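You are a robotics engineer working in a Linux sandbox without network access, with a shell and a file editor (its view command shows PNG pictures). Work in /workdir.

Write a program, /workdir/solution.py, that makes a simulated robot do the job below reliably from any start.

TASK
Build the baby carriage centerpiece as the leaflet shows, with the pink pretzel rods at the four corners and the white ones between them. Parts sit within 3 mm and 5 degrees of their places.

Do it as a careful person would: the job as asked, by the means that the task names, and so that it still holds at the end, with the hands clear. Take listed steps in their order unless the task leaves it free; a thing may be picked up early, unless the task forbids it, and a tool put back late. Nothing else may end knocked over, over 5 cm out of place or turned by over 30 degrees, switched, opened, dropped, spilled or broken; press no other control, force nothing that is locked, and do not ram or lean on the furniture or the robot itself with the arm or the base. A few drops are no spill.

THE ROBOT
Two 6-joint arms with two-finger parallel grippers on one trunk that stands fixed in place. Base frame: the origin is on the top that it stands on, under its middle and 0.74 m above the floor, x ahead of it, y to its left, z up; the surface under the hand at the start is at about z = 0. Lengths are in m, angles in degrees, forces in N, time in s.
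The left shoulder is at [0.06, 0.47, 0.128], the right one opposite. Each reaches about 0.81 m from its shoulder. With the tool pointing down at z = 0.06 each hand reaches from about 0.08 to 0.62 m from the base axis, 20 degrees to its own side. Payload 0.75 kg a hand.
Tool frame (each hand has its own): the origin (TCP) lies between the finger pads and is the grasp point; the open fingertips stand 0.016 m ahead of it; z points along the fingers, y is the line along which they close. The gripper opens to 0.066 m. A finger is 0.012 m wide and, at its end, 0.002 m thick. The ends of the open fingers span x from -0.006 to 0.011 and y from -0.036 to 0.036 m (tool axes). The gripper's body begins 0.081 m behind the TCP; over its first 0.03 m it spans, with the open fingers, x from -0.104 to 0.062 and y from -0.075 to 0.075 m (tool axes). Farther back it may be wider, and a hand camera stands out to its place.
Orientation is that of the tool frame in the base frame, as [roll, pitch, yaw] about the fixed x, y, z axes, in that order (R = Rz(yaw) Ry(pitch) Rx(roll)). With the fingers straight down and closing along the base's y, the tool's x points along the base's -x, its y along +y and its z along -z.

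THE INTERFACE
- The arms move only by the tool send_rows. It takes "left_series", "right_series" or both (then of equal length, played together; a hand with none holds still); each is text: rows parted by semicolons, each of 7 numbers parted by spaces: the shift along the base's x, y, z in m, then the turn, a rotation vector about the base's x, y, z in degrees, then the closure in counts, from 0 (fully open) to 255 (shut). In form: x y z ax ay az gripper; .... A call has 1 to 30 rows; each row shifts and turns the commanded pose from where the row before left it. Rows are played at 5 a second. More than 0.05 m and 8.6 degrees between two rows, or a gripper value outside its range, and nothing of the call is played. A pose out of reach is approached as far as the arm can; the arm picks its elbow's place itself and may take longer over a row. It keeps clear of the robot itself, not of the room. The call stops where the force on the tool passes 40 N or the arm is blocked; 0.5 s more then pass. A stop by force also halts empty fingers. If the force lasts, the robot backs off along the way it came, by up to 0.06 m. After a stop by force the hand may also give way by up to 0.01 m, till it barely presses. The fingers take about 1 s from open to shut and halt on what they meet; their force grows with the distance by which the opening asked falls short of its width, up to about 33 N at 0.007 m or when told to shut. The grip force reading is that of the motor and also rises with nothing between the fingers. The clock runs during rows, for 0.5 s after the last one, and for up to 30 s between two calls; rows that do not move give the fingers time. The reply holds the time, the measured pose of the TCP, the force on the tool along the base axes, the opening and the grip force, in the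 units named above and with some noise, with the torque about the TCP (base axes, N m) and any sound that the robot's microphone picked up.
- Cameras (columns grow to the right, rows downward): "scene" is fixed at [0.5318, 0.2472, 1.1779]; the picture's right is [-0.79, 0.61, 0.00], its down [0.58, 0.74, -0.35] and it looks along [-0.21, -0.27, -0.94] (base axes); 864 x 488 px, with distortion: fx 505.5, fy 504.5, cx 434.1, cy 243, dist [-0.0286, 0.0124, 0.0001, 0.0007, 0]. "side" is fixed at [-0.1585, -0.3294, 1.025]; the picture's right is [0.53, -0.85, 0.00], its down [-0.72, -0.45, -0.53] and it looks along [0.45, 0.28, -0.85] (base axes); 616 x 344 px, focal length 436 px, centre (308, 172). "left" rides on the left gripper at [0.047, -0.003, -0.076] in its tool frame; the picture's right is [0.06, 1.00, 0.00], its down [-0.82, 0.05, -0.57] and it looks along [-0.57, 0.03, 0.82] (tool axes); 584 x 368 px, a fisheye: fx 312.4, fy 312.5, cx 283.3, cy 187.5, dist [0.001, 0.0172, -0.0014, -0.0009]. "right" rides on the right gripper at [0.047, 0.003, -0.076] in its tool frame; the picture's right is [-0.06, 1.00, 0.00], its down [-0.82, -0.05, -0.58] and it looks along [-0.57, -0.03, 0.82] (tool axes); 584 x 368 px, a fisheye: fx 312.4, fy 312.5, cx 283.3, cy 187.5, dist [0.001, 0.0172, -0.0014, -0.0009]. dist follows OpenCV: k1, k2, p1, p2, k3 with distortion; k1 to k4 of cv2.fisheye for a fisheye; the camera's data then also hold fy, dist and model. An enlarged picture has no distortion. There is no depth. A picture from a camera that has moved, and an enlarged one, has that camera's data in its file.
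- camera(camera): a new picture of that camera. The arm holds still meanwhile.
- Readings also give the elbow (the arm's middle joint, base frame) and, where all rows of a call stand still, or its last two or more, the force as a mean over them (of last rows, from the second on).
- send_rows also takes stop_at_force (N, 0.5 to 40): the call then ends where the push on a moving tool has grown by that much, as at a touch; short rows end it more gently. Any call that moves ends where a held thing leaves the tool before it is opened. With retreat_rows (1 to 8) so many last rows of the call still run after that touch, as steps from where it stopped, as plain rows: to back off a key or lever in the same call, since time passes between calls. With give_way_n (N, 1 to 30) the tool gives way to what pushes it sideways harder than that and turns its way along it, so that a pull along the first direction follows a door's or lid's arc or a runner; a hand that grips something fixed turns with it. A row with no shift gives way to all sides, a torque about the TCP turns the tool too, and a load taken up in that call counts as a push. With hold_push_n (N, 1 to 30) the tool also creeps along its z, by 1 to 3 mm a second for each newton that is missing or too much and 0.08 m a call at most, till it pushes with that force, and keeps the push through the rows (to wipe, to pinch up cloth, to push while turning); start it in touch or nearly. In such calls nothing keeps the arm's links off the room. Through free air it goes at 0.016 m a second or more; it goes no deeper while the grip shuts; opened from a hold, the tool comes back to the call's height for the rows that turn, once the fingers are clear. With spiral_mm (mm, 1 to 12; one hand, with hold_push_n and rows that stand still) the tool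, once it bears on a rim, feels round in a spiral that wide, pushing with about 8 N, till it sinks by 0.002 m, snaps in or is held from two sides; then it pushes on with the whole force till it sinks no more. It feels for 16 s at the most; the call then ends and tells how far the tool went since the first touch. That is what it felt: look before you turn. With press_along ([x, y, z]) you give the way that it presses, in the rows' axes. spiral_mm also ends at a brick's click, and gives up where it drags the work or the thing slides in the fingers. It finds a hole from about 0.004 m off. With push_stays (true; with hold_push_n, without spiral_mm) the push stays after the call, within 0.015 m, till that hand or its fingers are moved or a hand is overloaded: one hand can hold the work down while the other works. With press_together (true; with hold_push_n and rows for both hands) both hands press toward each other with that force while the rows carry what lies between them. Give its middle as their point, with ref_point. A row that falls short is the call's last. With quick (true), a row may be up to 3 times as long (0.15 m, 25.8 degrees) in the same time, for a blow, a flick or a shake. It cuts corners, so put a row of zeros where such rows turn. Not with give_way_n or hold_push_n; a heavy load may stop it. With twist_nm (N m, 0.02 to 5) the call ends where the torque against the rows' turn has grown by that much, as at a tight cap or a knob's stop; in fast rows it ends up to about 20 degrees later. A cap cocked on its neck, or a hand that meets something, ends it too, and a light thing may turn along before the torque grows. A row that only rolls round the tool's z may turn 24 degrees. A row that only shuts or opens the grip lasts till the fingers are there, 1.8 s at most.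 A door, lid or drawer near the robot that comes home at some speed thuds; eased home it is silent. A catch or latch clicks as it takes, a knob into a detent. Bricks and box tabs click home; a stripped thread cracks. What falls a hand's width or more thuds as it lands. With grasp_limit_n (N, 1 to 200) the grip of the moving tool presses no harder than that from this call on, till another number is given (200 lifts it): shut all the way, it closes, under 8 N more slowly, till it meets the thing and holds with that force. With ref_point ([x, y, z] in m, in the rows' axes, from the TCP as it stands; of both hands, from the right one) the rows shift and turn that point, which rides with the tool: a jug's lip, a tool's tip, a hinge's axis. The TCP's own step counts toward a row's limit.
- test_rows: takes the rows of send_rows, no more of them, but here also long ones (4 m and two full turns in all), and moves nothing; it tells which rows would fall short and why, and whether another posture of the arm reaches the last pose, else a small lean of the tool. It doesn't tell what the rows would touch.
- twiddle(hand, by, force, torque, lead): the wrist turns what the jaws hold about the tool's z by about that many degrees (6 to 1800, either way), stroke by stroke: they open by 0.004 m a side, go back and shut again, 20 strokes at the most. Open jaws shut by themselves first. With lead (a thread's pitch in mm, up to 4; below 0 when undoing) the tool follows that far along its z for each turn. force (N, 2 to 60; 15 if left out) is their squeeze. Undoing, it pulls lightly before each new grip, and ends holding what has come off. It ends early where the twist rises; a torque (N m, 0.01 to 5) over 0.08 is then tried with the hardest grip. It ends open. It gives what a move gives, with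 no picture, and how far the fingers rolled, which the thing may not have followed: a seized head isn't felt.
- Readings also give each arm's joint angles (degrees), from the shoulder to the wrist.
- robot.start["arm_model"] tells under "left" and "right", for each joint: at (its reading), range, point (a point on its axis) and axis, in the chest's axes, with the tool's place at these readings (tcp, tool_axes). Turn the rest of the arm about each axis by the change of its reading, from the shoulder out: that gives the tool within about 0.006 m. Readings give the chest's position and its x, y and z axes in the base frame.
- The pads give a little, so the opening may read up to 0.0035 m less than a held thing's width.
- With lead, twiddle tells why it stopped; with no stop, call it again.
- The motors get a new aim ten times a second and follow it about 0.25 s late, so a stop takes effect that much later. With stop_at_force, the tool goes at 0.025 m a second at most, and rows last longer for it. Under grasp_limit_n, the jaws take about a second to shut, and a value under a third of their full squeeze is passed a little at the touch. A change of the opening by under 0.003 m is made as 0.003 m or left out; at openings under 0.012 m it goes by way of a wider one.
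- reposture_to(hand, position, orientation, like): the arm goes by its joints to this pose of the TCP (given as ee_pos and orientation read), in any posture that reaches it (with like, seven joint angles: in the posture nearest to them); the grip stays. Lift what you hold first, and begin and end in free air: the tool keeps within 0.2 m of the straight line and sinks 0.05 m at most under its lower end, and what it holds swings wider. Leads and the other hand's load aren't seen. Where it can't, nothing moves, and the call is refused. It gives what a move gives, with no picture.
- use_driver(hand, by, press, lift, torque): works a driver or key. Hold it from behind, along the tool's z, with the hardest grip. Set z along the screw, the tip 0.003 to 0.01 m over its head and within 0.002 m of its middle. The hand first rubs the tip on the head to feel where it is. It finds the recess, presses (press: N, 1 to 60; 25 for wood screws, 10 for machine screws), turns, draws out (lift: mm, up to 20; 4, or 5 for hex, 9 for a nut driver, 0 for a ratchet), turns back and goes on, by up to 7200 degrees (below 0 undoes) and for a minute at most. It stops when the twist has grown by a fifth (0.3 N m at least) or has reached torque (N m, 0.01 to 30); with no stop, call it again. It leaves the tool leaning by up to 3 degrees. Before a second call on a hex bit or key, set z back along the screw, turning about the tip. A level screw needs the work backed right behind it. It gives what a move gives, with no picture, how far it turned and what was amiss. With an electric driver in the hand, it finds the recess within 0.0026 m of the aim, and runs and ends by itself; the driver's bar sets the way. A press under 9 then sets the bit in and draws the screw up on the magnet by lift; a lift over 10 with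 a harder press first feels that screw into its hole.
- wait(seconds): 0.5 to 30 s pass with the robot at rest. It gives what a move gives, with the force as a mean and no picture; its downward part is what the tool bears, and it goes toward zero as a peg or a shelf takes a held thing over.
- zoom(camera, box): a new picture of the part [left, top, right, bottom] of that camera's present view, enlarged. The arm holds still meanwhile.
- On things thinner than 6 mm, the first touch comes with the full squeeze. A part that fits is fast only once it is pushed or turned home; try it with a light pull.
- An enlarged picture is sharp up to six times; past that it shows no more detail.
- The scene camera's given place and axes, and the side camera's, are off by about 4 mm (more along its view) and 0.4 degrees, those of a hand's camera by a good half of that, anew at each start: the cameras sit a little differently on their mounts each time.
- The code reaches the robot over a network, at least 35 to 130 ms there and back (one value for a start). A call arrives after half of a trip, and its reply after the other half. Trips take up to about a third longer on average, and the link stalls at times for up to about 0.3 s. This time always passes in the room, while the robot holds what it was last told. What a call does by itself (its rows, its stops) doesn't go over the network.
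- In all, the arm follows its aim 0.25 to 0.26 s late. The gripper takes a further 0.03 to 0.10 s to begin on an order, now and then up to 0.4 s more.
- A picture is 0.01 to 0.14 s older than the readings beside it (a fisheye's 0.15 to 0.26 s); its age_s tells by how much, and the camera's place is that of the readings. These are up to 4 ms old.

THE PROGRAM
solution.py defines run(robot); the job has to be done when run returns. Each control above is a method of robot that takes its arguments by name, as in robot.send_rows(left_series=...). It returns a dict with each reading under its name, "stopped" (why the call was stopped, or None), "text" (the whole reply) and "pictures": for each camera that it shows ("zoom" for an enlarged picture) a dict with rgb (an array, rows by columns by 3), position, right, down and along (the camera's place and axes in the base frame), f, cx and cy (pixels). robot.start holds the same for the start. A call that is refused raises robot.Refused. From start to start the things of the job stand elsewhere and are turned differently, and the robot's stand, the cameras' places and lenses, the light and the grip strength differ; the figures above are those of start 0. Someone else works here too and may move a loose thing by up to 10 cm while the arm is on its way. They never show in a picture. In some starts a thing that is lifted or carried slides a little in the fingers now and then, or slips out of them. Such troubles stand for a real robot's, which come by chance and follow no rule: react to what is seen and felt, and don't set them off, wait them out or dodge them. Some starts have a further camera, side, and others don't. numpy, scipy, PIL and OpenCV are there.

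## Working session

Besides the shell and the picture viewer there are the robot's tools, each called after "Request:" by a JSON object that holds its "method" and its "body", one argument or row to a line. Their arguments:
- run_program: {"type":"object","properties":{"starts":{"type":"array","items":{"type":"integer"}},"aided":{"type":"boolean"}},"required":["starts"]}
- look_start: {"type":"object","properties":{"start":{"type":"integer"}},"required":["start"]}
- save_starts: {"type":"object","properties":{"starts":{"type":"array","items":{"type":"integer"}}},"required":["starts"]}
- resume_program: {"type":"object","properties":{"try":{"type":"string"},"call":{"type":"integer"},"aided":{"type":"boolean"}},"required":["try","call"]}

Start 0 reads:
clock: 0.0
left_ee_pos: [0.3004, 0.4708, 0.3257]
left_orientation: [179.9, -0.3, 180.0]
left_wrist_force: [-0.2, -0.7, -0.5]
left_moment: [-0.02, 0.03, 0.01]
left_gripper_width: 0.0659
left_grip_force: 0.1
left_joint angles: [-0.1, -19.3, 0.0, 90.9, -0.1, 108.8, -0.2]
left_elbow: [0.017, 0.4699, 0.4311]
right_ee_pos: [0.3033, -0.288, 0.3296]
right_orientation: [-179.8, -0.3, -179.8]
right_wrist_force: [1.0, -0.9, 0.3]
right_moment: [-0.04, 0.06, 0.01]
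right_gripper_width: 0.0659
right_grip_force: 0.1
right_joint angles: [36.8, -7.3, 0.0, 78.6, 0.1, 109.1, 36.5]
right_elbow: [0.0771, -0.457, 0.4329]
chest position: [-0.0, 0.0001, 0.128]
chest axes: [[1.0, 0.0, 0.0], [0.0, 1.0, 0.0], [0.0, 0.0, 1.0]]
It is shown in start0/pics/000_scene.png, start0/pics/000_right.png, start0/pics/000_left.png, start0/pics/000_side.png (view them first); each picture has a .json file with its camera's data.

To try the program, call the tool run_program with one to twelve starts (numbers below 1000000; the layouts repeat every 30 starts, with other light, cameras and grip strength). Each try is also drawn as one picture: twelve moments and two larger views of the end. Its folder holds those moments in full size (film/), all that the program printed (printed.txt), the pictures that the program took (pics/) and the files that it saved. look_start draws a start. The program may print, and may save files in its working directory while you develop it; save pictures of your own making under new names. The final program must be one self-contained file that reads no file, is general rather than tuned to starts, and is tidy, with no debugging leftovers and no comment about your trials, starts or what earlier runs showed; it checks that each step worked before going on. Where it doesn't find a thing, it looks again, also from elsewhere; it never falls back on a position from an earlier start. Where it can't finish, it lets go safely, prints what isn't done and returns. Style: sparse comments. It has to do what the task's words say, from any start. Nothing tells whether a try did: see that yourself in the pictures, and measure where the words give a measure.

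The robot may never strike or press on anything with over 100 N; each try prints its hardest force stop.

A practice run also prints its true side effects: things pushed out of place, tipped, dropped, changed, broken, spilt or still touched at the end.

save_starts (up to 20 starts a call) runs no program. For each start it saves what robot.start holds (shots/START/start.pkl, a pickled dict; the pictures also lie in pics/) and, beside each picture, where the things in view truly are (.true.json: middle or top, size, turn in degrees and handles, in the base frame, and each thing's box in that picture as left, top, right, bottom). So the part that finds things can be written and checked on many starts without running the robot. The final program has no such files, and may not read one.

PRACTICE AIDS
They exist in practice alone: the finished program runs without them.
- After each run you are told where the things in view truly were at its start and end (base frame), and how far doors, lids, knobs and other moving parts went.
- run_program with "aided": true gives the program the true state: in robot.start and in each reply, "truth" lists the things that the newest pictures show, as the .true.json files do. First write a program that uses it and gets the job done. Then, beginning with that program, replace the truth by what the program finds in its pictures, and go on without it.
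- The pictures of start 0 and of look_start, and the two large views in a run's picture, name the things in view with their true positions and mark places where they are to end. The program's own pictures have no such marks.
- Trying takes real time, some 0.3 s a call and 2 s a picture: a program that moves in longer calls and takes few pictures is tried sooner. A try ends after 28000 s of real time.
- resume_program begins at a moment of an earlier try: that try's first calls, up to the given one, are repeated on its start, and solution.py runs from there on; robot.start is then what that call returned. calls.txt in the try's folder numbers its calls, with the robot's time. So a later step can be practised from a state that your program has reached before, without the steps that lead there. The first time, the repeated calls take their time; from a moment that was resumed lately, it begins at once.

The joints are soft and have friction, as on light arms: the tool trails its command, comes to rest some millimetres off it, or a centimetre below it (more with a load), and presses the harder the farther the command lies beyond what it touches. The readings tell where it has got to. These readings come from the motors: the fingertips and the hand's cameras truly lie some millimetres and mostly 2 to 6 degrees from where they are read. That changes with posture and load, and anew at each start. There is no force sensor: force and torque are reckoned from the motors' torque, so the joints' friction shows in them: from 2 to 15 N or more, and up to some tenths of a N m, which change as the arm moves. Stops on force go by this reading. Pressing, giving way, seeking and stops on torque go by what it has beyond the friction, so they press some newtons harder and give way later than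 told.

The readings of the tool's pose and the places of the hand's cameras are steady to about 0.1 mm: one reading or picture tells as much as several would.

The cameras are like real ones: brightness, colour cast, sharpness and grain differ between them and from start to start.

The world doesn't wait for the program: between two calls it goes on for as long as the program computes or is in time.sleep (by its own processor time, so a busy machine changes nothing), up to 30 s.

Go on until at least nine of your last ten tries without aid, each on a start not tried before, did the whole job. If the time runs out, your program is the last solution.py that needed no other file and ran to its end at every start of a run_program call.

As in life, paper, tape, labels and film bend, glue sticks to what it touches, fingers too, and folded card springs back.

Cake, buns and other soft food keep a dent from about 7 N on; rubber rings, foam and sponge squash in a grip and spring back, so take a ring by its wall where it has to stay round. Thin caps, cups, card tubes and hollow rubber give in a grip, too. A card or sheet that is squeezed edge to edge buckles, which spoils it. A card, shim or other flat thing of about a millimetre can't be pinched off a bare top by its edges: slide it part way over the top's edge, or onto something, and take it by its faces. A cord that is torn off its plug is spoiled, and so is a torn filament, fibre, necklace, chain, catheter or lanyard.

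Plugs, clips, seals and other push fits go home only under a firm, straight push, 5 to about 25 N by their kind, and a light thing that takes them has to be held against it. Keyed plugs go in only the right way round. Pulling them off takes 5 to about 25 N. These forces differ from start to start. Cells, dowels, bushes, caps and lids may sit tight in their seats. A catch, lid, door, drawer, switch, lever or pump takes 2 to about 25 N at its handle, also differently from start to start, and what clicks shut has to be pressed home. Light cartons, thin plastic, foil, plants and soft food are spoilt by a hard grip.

```bash
cd /workdir; ls -laR . | head -50; for f in start0/pics/*.json; do echo $f; cat $f; echo; done; nproc; free -g; python3 --version
```

```text
.:
total 16
drwxr-xr-x  4 agent agent 4096 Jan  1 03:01 .
drwxr-xr-x 22 root  root  4096 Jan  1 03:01 ..
drwxr-xr-x  2 agent agent 4096 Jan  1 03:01 pics
drwxr-xr-x  3 agent agent 4096 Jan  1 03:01 start0

./pics:
total 8
drwxr-xr-x 2 agent agent 4096 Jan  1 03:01 .
drwxr-xr-x 4 agent agent 4096 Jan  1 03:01 ..

./start0:
total 12
drwxr-xr-x 3 agent agent 4096 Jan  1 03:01 .
drwxr-xr-x 4 agent agent 4096 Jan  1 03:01 ..
drwxr-xr-x 2 agent agent 4096 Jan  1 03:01 pics

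./start0/pics:
total 1644
drwxr-xr-x 2 agent agent   4096 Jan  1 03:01 .
drwxr-xr-x 3 agent agent   4096 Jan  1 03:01 ..
-rw-r--r-- 1 agent agent    269 Jan  1  1970 000_left.json
-rw-r--r-- 1 agent agent 269658 Jan  1  1970 000_left.png
-rw-r--r-- 1 agent agent    275 Jan  1  1970 000_right.json
-rw-r--r-- 1 agent agent 322480 Jan  1  1970 000_right.png
-rw-r--r-- 1 agent agent    276 Jan  1  1970 000_scene.json
-rw-r--r-- 1 agent agent 657637 Jan  1  1970 000_scene.png
-rw-r--r-- 1 agent agent    199 Jan  1  1970 000_side.json
-rw-r--r-- 1 agent agent 403697 Jan  1  1970 000_side.png
start0/pics/000_left.json
{"position": [0.2531, 0.468, 0.4012], "right": [-0.0587, 0.9983, 0.003], "down": [0.82, 0.0466, 0.5706], "along": [0.5695, 0.036, -0.8212], "f": 312.4, "cx": 283.3, "cy": 187.5, "fy": 312.5, "dist": [0.001, 0.0172, -0.0014, -0.0009], "model": "fisheye", "age_s": 0.191}
start0/pics/000_right.json
{"position": [0.2571, -0.2847, 0.406], "right": [0.0566, 0.9984, -0.0026], "down": [0.8194, -0.045, 0.5714], "along": [0.5704, -0.0345, -0.8206], "f": 312.4, "cx": 283.3, "cy": 187.5, "fy": 312.5, "dist": [0.001, 0.0172, -0.0014, -0.0009], "model": "fisheye", "age_s": 0.211}
start0/pics/000_scene.json
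{"position": [0.5318, 0.2472, 1.1779], "right": [-0.7889, 0.6145, 0.0], "down": [0.5761, 0.7395, -0.3483], "along": [-0.2141, -0.2748, -0.9374], "f": 505.5, "cx": 434.1, "cy": 243.0, "fy": 504.5, "dist": [-0.0286, 0.0124, 0.0001, 0.0007, 0], "model": "radial", "age_s": 0.066}
start0/pics/000_side.json
{"position": [-0.1585, -0.3294, 1.025], "right": [0.5279, -0.8493, 0.0], "down": [-0.7213, -0.4484, -0.5279], "along": [0.4484, 0.2787, -0.8493], "f": 436.1, "cx": 308.0, "cy": 172.0, "age_s": 0.043}
2
               total        used        free      shared  buff/cache   available
Mem:               3           0           3           0           0           3
Swap:              0           0           0
Python 3.13.15
```

View /workdir/start0/pics/000_scene.png

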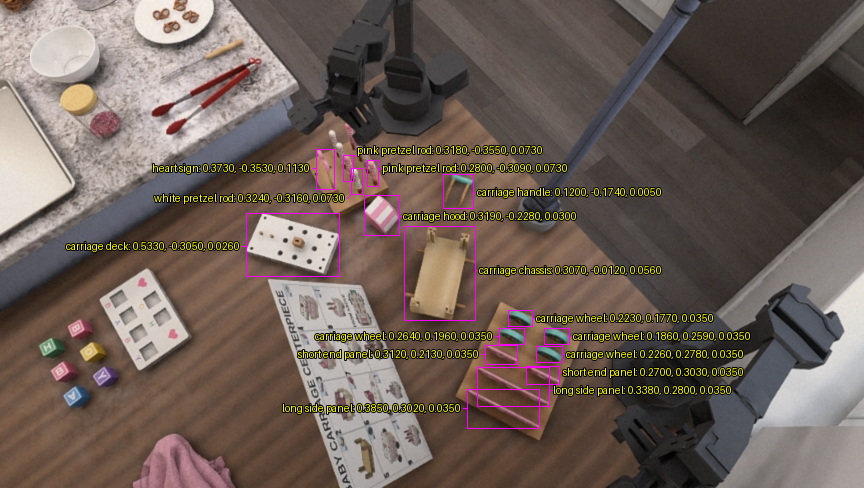

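View /workdir/start0/pics/000_right.png

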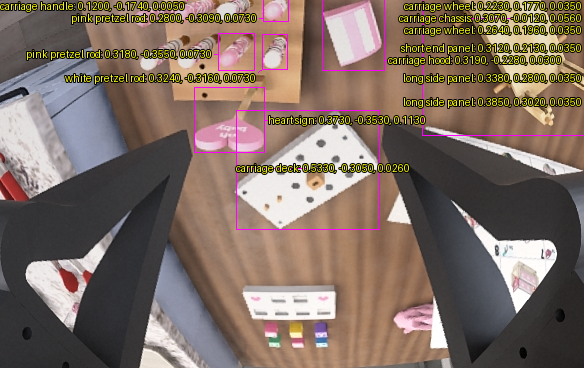

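View /workdir/start0/pics/000_left.png

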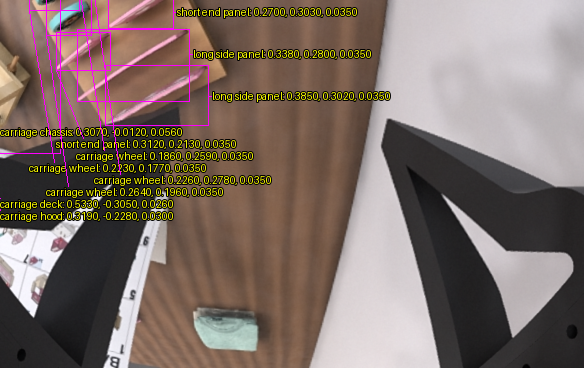

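View /workdir/start0/pics/000_side.png

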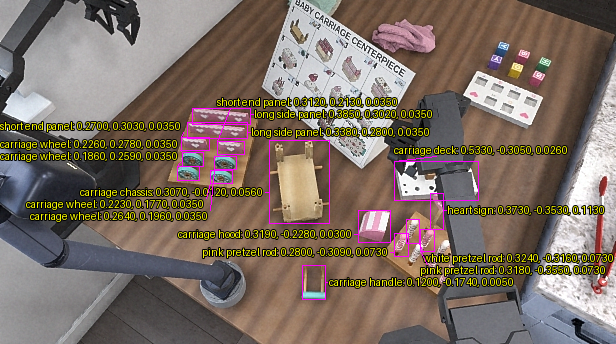

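Request:
{"method": "save_starts", "body": {
  "starts": [0,1,2,3,4,5,6,7,8,9,10,11,12,13,14,15,16,17,18,19]
}}

```text
shots/0: start.pkl, pics/000_scene.true.json, pics/000_right.true.json, pics/000_left.true.json, pics/000_side.true.json
shots/1: start.pkl, pics/000_scene.true.json, pics/000_right.true.json, pics/000_left.true.json, pics/000_side.true.json
shots/2: start.pkl, pics/000_scene.true.json, pics/000_right.true.json, pics/000_left.true.json, pics/000_side.true.json
shots/3: start.pkl, pics/000_scene.true.json, pics/000_right.true.json, pics/000_left.true.json, pics/000_side.true.json
shots/4: start.pkl, pics/000_scene.true.json, pics/000_right.true.json, pics/000_left.true.json, pics/000_side.true.json
shots/5: start.pkl, pics/000_scene.true.json, pics/000_right.true.json, pics/000_left.true.json, pics/000_side.true.json
shots/6: start.pkl, pics/000_scene.true.json, pics/000_right.true.json, pics/000_left.true.json, pics/000_side.true.json
shots/7: start.pkl, pics/000_scene.true.json, pics/000_right.true.json, pics/000_left.true.json, pics/000_side.true.json
shots/8: start.pkl, pics/000_scene.true.json, pics/000_right.true.json, pics/000_left.true.json, pics/000_side.true.json
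shots/9: start.pkl, pics/000_scene.true.json, pics/000_right.true.json, pics/000_left.true.json, pics/000_side.true.json
shots/10: start.pkl, pics/000_scene.true.json, pics/000_right.true.json, pics/000_left.true.json, pics/000_side.true.json
shots/11: start.pkl, pics/000_scene.true.json, pics/000_right.true.json, pics/000_left.true.json, pics/000_side.true.json
shots/12: start.pkl, pics/000_scene.true.json, pics/000_right.true.json, pics/000_left.true.json, pics/000_side.true.json
shots/13: start.pkl, pics/000_scene.true.json, pics/000_right.true.json, pics/000_left.true.json, pics/000_side.true.json
shots/14: start.pkl, pics/000_scene.true.json, pics/000_right.true.json, pics/000_left.true.json, pics/000_side.true.json
shots/15: start.pkl, pics/000_scene.true.json, pics/000_right.true.json, pics/000_left.true.json, pics/000_side.true.json
shots/16: start.pkl, pics/000_scene.true.json, pics/000_right.true.json, pics/000_left.true.json, pics/000_side.true.json
shots/17: start.pkl, pics/000_scene.true.json, pics/000_right.true.json, pics/000_left.true.json, pics/000_side.true.json
shots/18: start.pkl, pics/000_scene.true.json, pics/000_right.true.json, pics/000_left.true.json, pics/000_side.true.json
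shots/19: start.pkl, pics/000_scene.true.json, pics/000_right.true.json, pics/000_left.true.json, pics/000_side.true.json
```

```bash
cd /workdir; cat > solution.py <<'EOF'
import pickle, numpy as np
from PIL import Image
def run(robot):
    s = robot.start
    print({k:(v if k not in('pictures',) else list(v)) for k,v in s.items()})
    def z(cam, box, name):
        r = robot.zoom(camera=cam, box=box)
        p = r['pictures']['zoom']
        print(name, p['rgb'].shape, {k:v for k,v in p.items() if k!='rgb'})
    z('side',[255,0,425,175],'leaf')
    z('side',[260,10,350,100],'leaf1')
    z('side',[330,40,420,130],'leaf2')
    z('side',[255,60,345,150],'leaf3')
    z('side',[310,90,400,180],'leaf4')
    z('side',[250,130,350,230],'chassis')
    z('side',[160,100,260,200],'rack')
    z('scene',[390,215,490,330],'chassis')
    z('scene',[450,295,580,445],'rack')
    z('scene',[240,190,350,290],'deck')
    z('scene',[300,120,410,240],'rods')
    z('scene',[430,165,490,220],'handle')
EOF
```

```text
(no output)
```

Request:
{"method": "run_program", "body": {
  "starts": [0],
  "aided": true
}}

```text
start 0: the program ran to its end; ended at 1 s after 12 calls; force stops 0; side effects: none; picture: runs/002_start0/film.png
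truly, at the start (base frame, m): carriage chassis middle [0.307, -0.012, 0.056], turned -140.0 degrees; long side panel middle [0.338, 0.28, 0.035], turned -65.0 degrees; short end panel middle [0.27, 0.303, 0.035], turned -65.0 degrees; long side panel middle [0.385, 0.302, 0.035], turned -65.0 degrees; short end panel middle [0.312, 0.213, 0.035], turned -65.0 degrees; carriage wheel middle [0.186, 0.259, 0.035], turned -65.0 degrees; carriage wheel middle [0.223, 0.177, 0.035], turned -65.0 degrees; carriage wheel middle [0.226, 0.278, 0.035], turned -65.0 degrees; carriage wheel middle [0.264, 0.196, 0.035], turned -65.0 degrees; carriage deck middle [0.533, -0.305, 0.026], turned 126.0 degrees; carriage hood middle [0.319, -0.228, 0.03], turned -76.0 degrees; carriage handle middle [0.12, -0.174, 0.005], turned -150.0 degrees; heart sign middle [0.373, -0.353, 0.113], turned -98.0 degrees; pink pretzel rod middle [0.28, -0.309, 0.073], turned -98.0 degrees; white pretzel rod middle [0.324, -0.316, 0.073], turned -98.0 degrees; pink pretzel rod middle [0.318, -0.355, 0.073], turned -98.0 degrees
truly, at the end (base frame, m): carriage chassis middle [0.307, -0.012, 0.056], turned -140.0 degrees; long side panel middle [0.338, 0.28, 0.035], turned -65.0 degrees; short end panel middle [0.27, 0.303, 0.035], turned -65.0 degrees; long side panel middle [0.385, 0.302, 0.035], turned -65.0 degrees; short end panel middle [0.312, 0.213, 0.035], turned -65.0 degrees; carriage wheel middle [0.186, 0.259, 0.035], turned -65.0 degrees; carriage wheel middle [0.223, 0.177, 0.035], turned -65.0 degrees; carriage wheel middle [0.226, 0.278, 0.035], turned -65.0 degrees; carriage wheel middle [0.264, 0.196, 0.035], turned -65.0 degrees; carriage deck middle [0.533, -0.305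, 0.026], turned 126.0 degrees; carriage hood middle [0.319, -0.228, 0.03], turned -76.0 degrees; carriage handle middle [0.12, -0.174, 0.005], turned -150.0 degrees; heart sign middle [0.373, -0.353, 0.113], turned -98.0 degrees; pink pretzel rod middle [0.28, -0.309, 0.073], turned -98.0 degrees; white pretzel rod middle [0.324, -0.316, 0.073], turned -98.0 degrees; pink pretzel rod middle [0.318, -0.355, 0.073], turned -98.0 degrees
), 'right': array([ 0.5279, -0.8493,  0.    ]), 'down': array([-0.7213, -0.4484, -0.5279]), 'along': array([ 0.4484,  0.2787, -0.8493]), 'f': 1666.9, 'cx': 51.9, 'cy': 504.5, 'age_s': 0.063}
leaf3 (344, 616, 3) {'position': array([-0.1585, -0.3294,  1.025 ]), 'right': array([ 0.5279, -0.8493,  0.    ]), 'down': array([-0.7213, -0.4484, -0.5279]), 'along': array([ 0.4484,  0.2787, -0.8493]), 'f': 1666.9, 'cx': 338.6, 'cy': 428.1, 'age_s': 0.066}
leaf4 (344, 616, 3) {'position': array([-0.1585, -0.3294,  1.025 ]), 'right': array([ 0.5279, -0.8493,  0.    ]), 'down': array([-0.7213, -0.4484, -0.5279]), 'along': array([ 0.4484,  0.2787, -0.8493]), 'f': 1666.9, 'cx': 128.4, 'cy': 313.4, 'age_s': 0.089}
chassis (344, 616, 3) {'position': array([-0.1585, -0.3294,  1.025 ]), 'right': array([ 0.5279, -0.8493,  0.    ]), 'down': array([-0.7213, -0.4484, -0.5279]), 'along': array([ 0.4484,  0.2787, -0.8493]), 'f': 1500.2, 'cx': 335.5, 'cy': 144.5, 'age_s': 0.035}
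rack (344, 616, 3) {'position': array([-0.1585, -0.3294,  1.025 ]), 'right': array([ 0.5279, -0.8493,  0.    ]), 'down': array([-0.7213, -0.4484, -0.5279]), 'along': array([ 0.4484,  0.2787, -0.8493]), 'f': 1500.2, 'cx': 645.1, 'cy': 247.7, 'age_s': 0.048}
chassis (486, 864, 3) {'position': array([0.5318, 0.2472, 1.1779]), 'right': array([-0.7889,  0.6145,  0.    ]), 'down': array([ 0.5761,  0.7395, -0.3483]), 'along': array([-0.2141, -0.2748, -0.9374]), 'f': 2131.9, 'cx': 407.0, 'cy': 118.3, 'age_s': 0.074}
rack (486, 864, 3) {'position': array([0.5318, 0.2472, 1.1779]), 'right': array([-0.7889,  0.6145,  0.    ]), 'down': array([ 0.5761,  0.7395, -0.3483]), 'along': array([-0.2141, -0.2748, -0.9374]), 'f': 1623.0, 'cx': 170.8, 'cy': -167.4, 'age_s': 0.098}
deck (486, 864, 3) {'position': array([0.5318, 0.2472, 1.1779]), 'right': array([-0.7889,  0.6145,  0.    ]), 'down': array([ 0.5761,  0.7395, -0.3483]), 'along': array([-0.2141, -0.2748, -0.9374]), 'f': 2443.2, 'cx': 1106.9, 'cy': 257.7, 'age_s': 0.054}
rods (486, 864, 3) {'position': array([0.5318, 0.2472, 1.1779]), 'right': array([-0.7889,  0.6145,  0.    ]), 'down': array([ 0.5761,  0.7395, -0.3483]), 'along': array([-0.2141, -0.2748, -0.9374]), 'f': 2035.7, 'cx': 751.6, 'cy': 498.3, 'age_s': 0.067}
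handle (486, 864, 3) {'position': array([0.5318, 0.2472, 1.1779]), 'right': array([-0.7889,  0.6145,  0.    ]), 'down': array([ 0.5761,  0.7395, -0.3483]), 'along': array([-0.2141, -0.2748, -0.9374]), 'f': 4451.8, 'cx': 203.6, 'cy': 689.2, 'age_s': 0.09}
```

```bash
cd /workdir; ls -R runs | head -80; cat runs/002_start0/printed.txt | head -c 6000; echo; cat shots/0/pics/000_scene.true.json
```

```text
runs:
002_start0

runs/002_start0:
calls.txt
film
film.png
pics
printed.txt
solution.py

runs/002_start0/film:
00_0s.png
01_0s.png
02_0s.png
03_0s.png
04_0s.png
05_0s.png
06_1s.png
07_1s.png
08_1s.png
09_1s.png
10_1s.png
11_1s.png

runs/002_start0/pics:
000_left.json
000_left.png
000_right.json
000_right.png
000_scene.json
000_scene.png
000_side.json
000_side.png
001_zoom.json
001_zoom.png
002_zoom.json
002_zoom.png
003_zoom.json
003_zoom.png
004_zoom.json
004_zoom.png
005_zoom.json
005_zoom.png
006_zoom.json
006_zoom.png
007_zoom.json
007_zoom.png
008_zoom.json
008_zoom.png
009_zoom.json
009_zoom.png
010_zoom.json
010_zoom.png
011_zoom.json
011_zoom.png
012_zoom.json
012_zoom.png
{'stopped': None, 'text': 'clock: 0.0\nleft_ee_pos: [0.3004, 0.4708, 0.3257]\nleft_orientation: [179.9, -0.3, 180.0]\nleft_wrist_force: [-0.2, -0.7, -0.5]\nleft_moment: [-0.02, 0.03, 0.01]\nleft_gripper_width: 0.0659\nleft_grip_force: 0.1\nleft_joint angles: [-0.1, -19.3, 0.0, 90.9, -0.1, 108.8, -0.2]\nleft_elbow: [0.017, 0.4699, 0.4311]\nright_ee_pos: [0.3033, -0.288, 0.3296]\nright_orientation: [-179.8, -0.3, -179.8]\nright_wrist_force: [1.0, -0.9, 0.3]\nright_moment: [-0.04, 0.06, 0.01]\nright_gripper_width: 0.0659\nright_grip_force: 0.1\nright_joint angles: [36.8, -7.3, 0.0, 78.6, 0.1, 109.1, 36.5]\nright_elbow: [0.0771, -0.457, 0.4329]\nchest position: [-0.0, 0.0001, 0.128]\nchest axes: [[1.0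, 0.0, 0.0], [0.0, 1.0, 0.0], [0.0, 0.0, 1.0]]', 'clock': 0.0, 'left_ee_pos': [0.3004, 0.4708, 0.3257], 'left_orientation': [179.9, -0.3, 180.0], 'left_wrist_force': [-0.2, -0.7, -0.5], 'left_moment': [-0.02, 0.03, 0.01], 'left_gripper_width': 0.0659, 'left_grip_force': 0.1, 'left_joint angles': [-0.1, -19.3, 0.0, 90.9, -0.1, 108.8, -0.2], 'left_elbow': [0.017, 0.4699, 0.4311], 'right_ee_pos': [0.3033, -0.288, 0.3296], 'right_orientation': [-179.8, -0.3, -179.8], 'right_wrist_force': [1.0, -0.9, 0.3], 'right_moment': [-0.04, 0.06, 0.01], 'right_gripper_width': 0.0659, 'right_grip_force': 0.1, 'right_joint angles': [36.8, -7.3, 0.0, 78.6, 0.1, 109.1, 36.5], 'right_elbow': [0.0771, -0.457, 0.4329], 'chest position': [-0.0, 0.0001, 0.128], 'chest axes': [[1.0, 0.0, 0.0], [0.0, 1.0, 0.0], [0.0, 0.0, 1.0]], 'truth': [{'name': 'carriage chassis', 'centre': [0.307, -0.012, 0.056], 'size': [0.19, 0.144, 0.112], 'yaw': -140.0, 'tilt': 0, 'foot_top_z': [0.0, 0.112]}, {'name': 'long side panel', 'centre': [0.338, 0.28, 0.035], 'size': [0.163, 0.004, 0.054], 'yaw': -65.0, 'tilt': 0, 'foot_top_z': [0.008, 0.062]}, {'name': 'short end panel', 'centre': [0.27, 0.303, 0.035], 'size': [0.069, 0.004, 0.054], 'yaw': -65.0, 'tilt': 0, 'foot_top_z': [0.008, 0.062]}, {'name': 'long side panel', 'centre': [0.385, 0.302, 0.035], 'size': [0.163, 0.004, 0.054], 'yaw': -65.0, 'tilt': 0, 'foot_top_z': [0.008, 0.062]}, {'name': 'short end panel', 'centre': [0.312, 0.213, 0.035], 'size': [0.069, 0.004, 0.054], 'yaw': -65.0, 'tilt': 0, 'foot_top_z': [0.008, 0.062]}, {'name': 'carriage wheel', 'centre': [0.186, 0.259, 0.035], 'size': [0.055, 0.012, 0.055], 'yaw': -65.0, 'tilt': 0, 'foot_top_z': [0.008, 0.063]}, {'name': 'carriage wheel', 'centre': [0.223, 0.177, 0.035], 'size': [0.055, 0.012, 0.055], 'yaw':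 -65.0, 'tilt': 0, 'foot_top_z': [0.008, 0.063]}, {'name': 'carriage wheel', 'centre': [0.226, 0.278, 0.035], 'size': [0.055, 0.012, 0.055], 'yaw': -65.0, 'tilt': 0, 'foot_top_z': [0.008, 0.063]}, {'name': 'carriage wheel', 'centre': [0.264, 0.196, 0.035], 'size': [0.055, 0.012, 0.055], 'yaw': -65.0, 'tilt': 0, 'foot_top_z': [0.008, 0.063]}, {'name': 'carriage deck', 'centre': [0.533, -0.305, 0.026], 'size': [0.2, 0.104, 0.052], 'yaw': 126.0, 'tilt': 0, 'foot_top_z': [0.0, 0.052]}, {'name': 'carriage hood', 'centre': [0.319, -0.228, 0.03], 'size': [0.06, 0.058, 0.06], 'yaw': -76.0, 'tilt': 0, 'foot_top_z': [0.0, 0.06]}, {'name': 'carriage handle', 'centre': [0.12, -0.174, 0.005], 'size': [0.034, 0.054, 0.078], 'yaw': -150.0, 'tilt': 68, 'foot_top_z': [-0.025, 0.035]}, {'name': 'heart sign', 'centre': [0.373, -0.353, 0.113], 'size': [0.058, 0.007, 0.17], 'yaw': -98.0, 'tilt': 1, 'foot_top_z': [0.028, 0.198]}, {'name': 'pink pretzel rod', 'centre': [0.28, -0.309, 0.073], 'size': [0.015, 0.015, 0.13], 'yaw': -98.0, 'tilt': 0, 'foot_top_z': [0.008, 0.138]}, {'name': 'white pretzel rod', 'centre': [0.324, -0.316, 0.073], 'size': [0.015, 0.015, 0.13], 'yaw': -98.0, 'tilt': 0, 'foot_top_z': [0.008, 0.138]}, {'name': 'pink pretzel rod', 'centre': [0.318, -0.355, 0.073], 'size': [0.015, 0.015, 0.13], 'yaw': -98.0, 'tilt': 0, 'foot_top_z': [0.008, 0.138]}], 'pictures': ['scene', 'right', 'left', 'side'], 'arm_model': {'left': {'at': [-0.1, -19.31, 0.0, 90.9, -0.13, 108.8, -0.24], 'range': [[-175.0, 175.0], [-104.0, 70.0], [0.0, 0.0], [2.0, 178.0], [-175.0, 175.0], [-105.0, 126.0], [-175.0, 175.0]], 'point': [[0.06, 0.47, -0.048], [0.06, 0.47, 0.0], [0.06, 0.47, 0.0], [0.017, 0.4699, 0.3029], [0.2068, 0.4703, 0.366], [0.3016, 0.4704, 0.3976], [0.3009, 0.4707, 0.2929]], 'axis': [[0.0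, 0.0, -1.0], [-0.0018, 1.0, 0.0], [0.0, 0.0, 0.0], [-0.0018, 1.0, 0.0], [-0.9488, -0.0017, -0.3159], [-0.0025, 1.0, 0.0022], [0.0068, -0.0022, 1.0]], 'slides': [False, False, False, False, False, False, False], 'tcp': [0.3004, 0.4709, 0.1979], 'tool_axes': [[-1.0, 0.0008, 0.006], [0.0008, 1.0, 0.0022], [-0.006, 0.0022, -1.0]]}, 'right': {'at': [36.76, -7.29, 0.0, 78.6, 0.07, 109.07, 36.55], 'range': [[-175.0, 175.0], [-104.0, 70.0], [0.0, 0.0], [2.0, 178.0], [-175.0, 175.0], [-105.0, 126.0], [-175.0, 175.0]], 'point': [[0.06, -0.47, -0.048], [0.06, -0.47, 0.0], [0.06, -0.47, 0.0], [0.0768, -0.4574, 0.3052], [0.2286, -0.344, 0.3692], [0.3045, -0.2874, 0.4013], [0.3039, -0.2877, 0.2965]], 'axis': [[0.0, 0.0, 1.0], [-0.5985, 0.8011, 0.0], [0.0, 0.0, 0.0], [-0.5985, 0.8011, 0.0], [0.7589, 0.5669, 0.3204], [-0.5988, 0.8009, 0.0011], [-0.006, -0.0031, -1.0]], 'slides': [False, False, False, False, False, False, False], 'tcp': [0.3034, -0.288, 0.2015], 'tool_axes': [[-1.0, -0.0034, 0.0052], [-0.0034, 1.0, -0.0031], [-0.0052, -0.0031, -1.0]]}}}
leaf (344, 616, 3) {'position': array([-0.1585, -0.3294,  1.025 ]), 'right': array([ 0.5279, -0.8493,  0.    ]), 'down': array([-0.7213, -0.4484, -0.5279]), 'along': array([ 0.4484,  0.2787, -0.8493]), 'f': 857.3, 'cx': 245.1, 'cy': 338.1, 'age_s': 0.046}
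leaf1 (344, 616, 3) {'position': array([-0.1585, -0.3294,  1.025 ]), 'right': array([ 0.5279, -0.8493,  0.    ]), 'down': array([-0.7213, -0.4484, -0.5279]), 'along': array([ 0.4484,  0.2787, -0.8493]), 'f': 1666.9, 'cx': 319.5, 'cy': 619.2, 'age_s': 0.06}
leaf2 (344, 616, 3) {'position': array([-0.1585, -0.3294,  1.025 ]), 'right': array([ 0.5279, -0.8493,  0.    ]), 'down
{"time_s": 0.0, "things": [{"name": "carriage chassis", "centre": [0.307, -0.012, 0.056], "size": [0.19, 0.144, 0.112], "yaw": -140.0, "tilt": 0, "foot_top_z": [0.0, 0.112], "box": [404, 226, 475, 320]}, {"name": "long side panel", "centre": [0.338, 0.28, 0.035], "size": [0.163, 0.004, 0.054], "yaw": -65.0, "tilt": 0, "foot_top_z": [0.008, 0.062], "box": [477, 367, 549, 406]}, {"name": "short end panel", "centre": [0.27, 0.303, 0.035], "size": [0.069, 0.004, 0.054], "yaw": -65.0, "tilt": 0, "foot_top_z": [0.008, 0.062], "box": [526, 366, 559, 384]}, {"name": "long side panel", "centre": [0.385, 0.302, 0.035], "size": [0.163, 0.004, 0.054], "yaw": -65.0, "tilt": 0, "foot_top_z": [0.008, 0.062], "box": [467, 389, 539, 428]}, {"name": "short end panel", "centre": [0.312, 0.213, 0.035], "size": [0.069, 0.004, 0.054], "yaw": -65.0, "tilt": 0, "foot_top_z": [0.008, 0.062], "box": [485, 345, 517, 364]}, {"name": "carriage wheel", "centre": [0.186, 0.259, 0.035], "size": [0.055, 0.012, 0.055], "yaw": -65.0, "tilt": 0, "foot_top_z": [0.008, 0.063], "box": [544, 328, 569, 344]}, {"name": "carriage wheel", "centre": [0.223, 0.177, 0.035], "size": [0.055, 0.012, 0.055], "yaw": -65.0, "tilt": 0, "foot_top_z": [0.008, 0.063], "box": [508, 310, 532, 326]}, {"name": "carriage wheel", "centre": [0.226, 0.278, 0.035], "size": [0.055, 0.012, 0.055], "yaw": -65.0, "tilt": 0, "foot_top_z": [0.008, 0.063], "box": [536, 346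, 562, 362]}, {"name": "carriage wheel", "centre": [0.264, 0.196, 0.035], "size": [0.055, 0.012, 0.055], "yaw": -65.0, "tilt": 0, "foot_top_z": [0.008, 0.063], "box": [499, 328, 524, 344]}, {"name": "carriage deck", "centre": [0.533, -0.305, 0.026], "size": [0.2, 0.104, 0.052], "yaw": 126.0, "tilt": 0, "foot_top_z": [0.0, 0.052], "box": [246, 213, 339, 276]}, {"name": "carriage hood", "centre": [0.319, -0.228, 0.03], "size": [0.06, 0.058, 0.06], "yaw": -76.0, "tilt": 0, "foot_top_z": [0.0, 0.06], "box": [364, 195, 399, 235]}, {"name": "carriage handle", "centre": [0.12, -0.174, 0.005], "size": [0.034, 0.054, 0.078], "yaw": -150.0, "tilt": 68, "foot_top_z": [-0.025, 0.035], "box": [443, 174, 473, 208]}, {"name": "heart sign", "centre": [0.373, -0.353, 0.113], "size": [0.058, 0.007, 0.17], "yaw": -98.0, "tilt": 1, "foot_top_z": [0.028, 0.198], "box": [316, 149, 334, 189]}, {"name": "pink pretzel rod", "centre": [0.28, -0.309, 0.073], "size": [0.015, 0.015, 0.13], "yaw": -98.0, "tilt": 0, "foot_top_z": [0.008, 0.138], "box": [367, 160, 378, 186]}, {"name": "white pretzel rod", "centre": [0.324, -0.316, 0.073], "size": [0.015, 0.015, 0.13], "yaw": -98.0, "tilt": 0, "foot_top_z": [0.008, 0.138], "box": [351, 168, 362, 194]}, {"name": "pink pretzel rod", "centre": [0.318, -0.355, 0.073], "size": [0.015, 0.015, 0.13], "yaw": -98.0, "tilt": 0, "foot_top_z": [0.008, 0.138], "box": [343, 155, 353, 181]}]}
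```

View /workdir/runs/002_start0/pics/001_zoom.png

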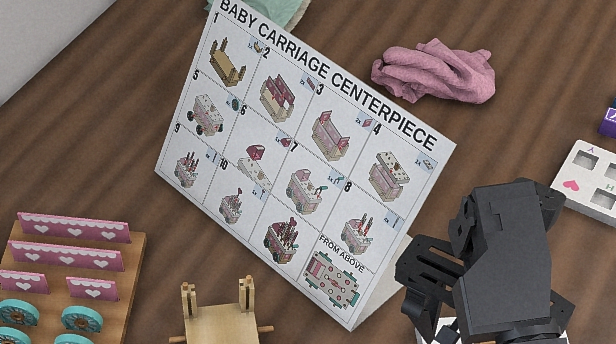

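```bash
cd /workdir; mkdir -p tmp; cat > mont.py <<'EOF'
import sys
from PIL import Image
def mont(files, out, cols=2, scale=1.0):
    ims=[Image.open(f).convert('RGB') for f in files]
    ims=[i.resize((int(i.width*scale),int(i.height*scale)),Image.LANCZOS) for i in ims]
    w=max(i.width for i in ims);h=max(i.height for i in ims)
    rows=(len(ims)+cols-1)//cols
    M=Image.new('RGB',(w*cols,h*rows))
    for k,i in enumerate(ims): M.paste(i,((k%cols)*w,(k//cols)*h))
    M.save(out)
if __name__=='__main__':
    mont(sys.argv[4:],sys.argv[1],int(sys.argv[2]),float(sys.argv[3]))
EOF
P=runs/002_start0/pics; python3 mont.py tmp/a.png 2 1.3 $P/00{2,3,4,5}_zoom.png; python3 mont.py tmp/b.png 2 1 $P/00{6,7,8,9}_zoom.png $P/01{0,1,2}_zoom.png
```

```text
(no output)
```

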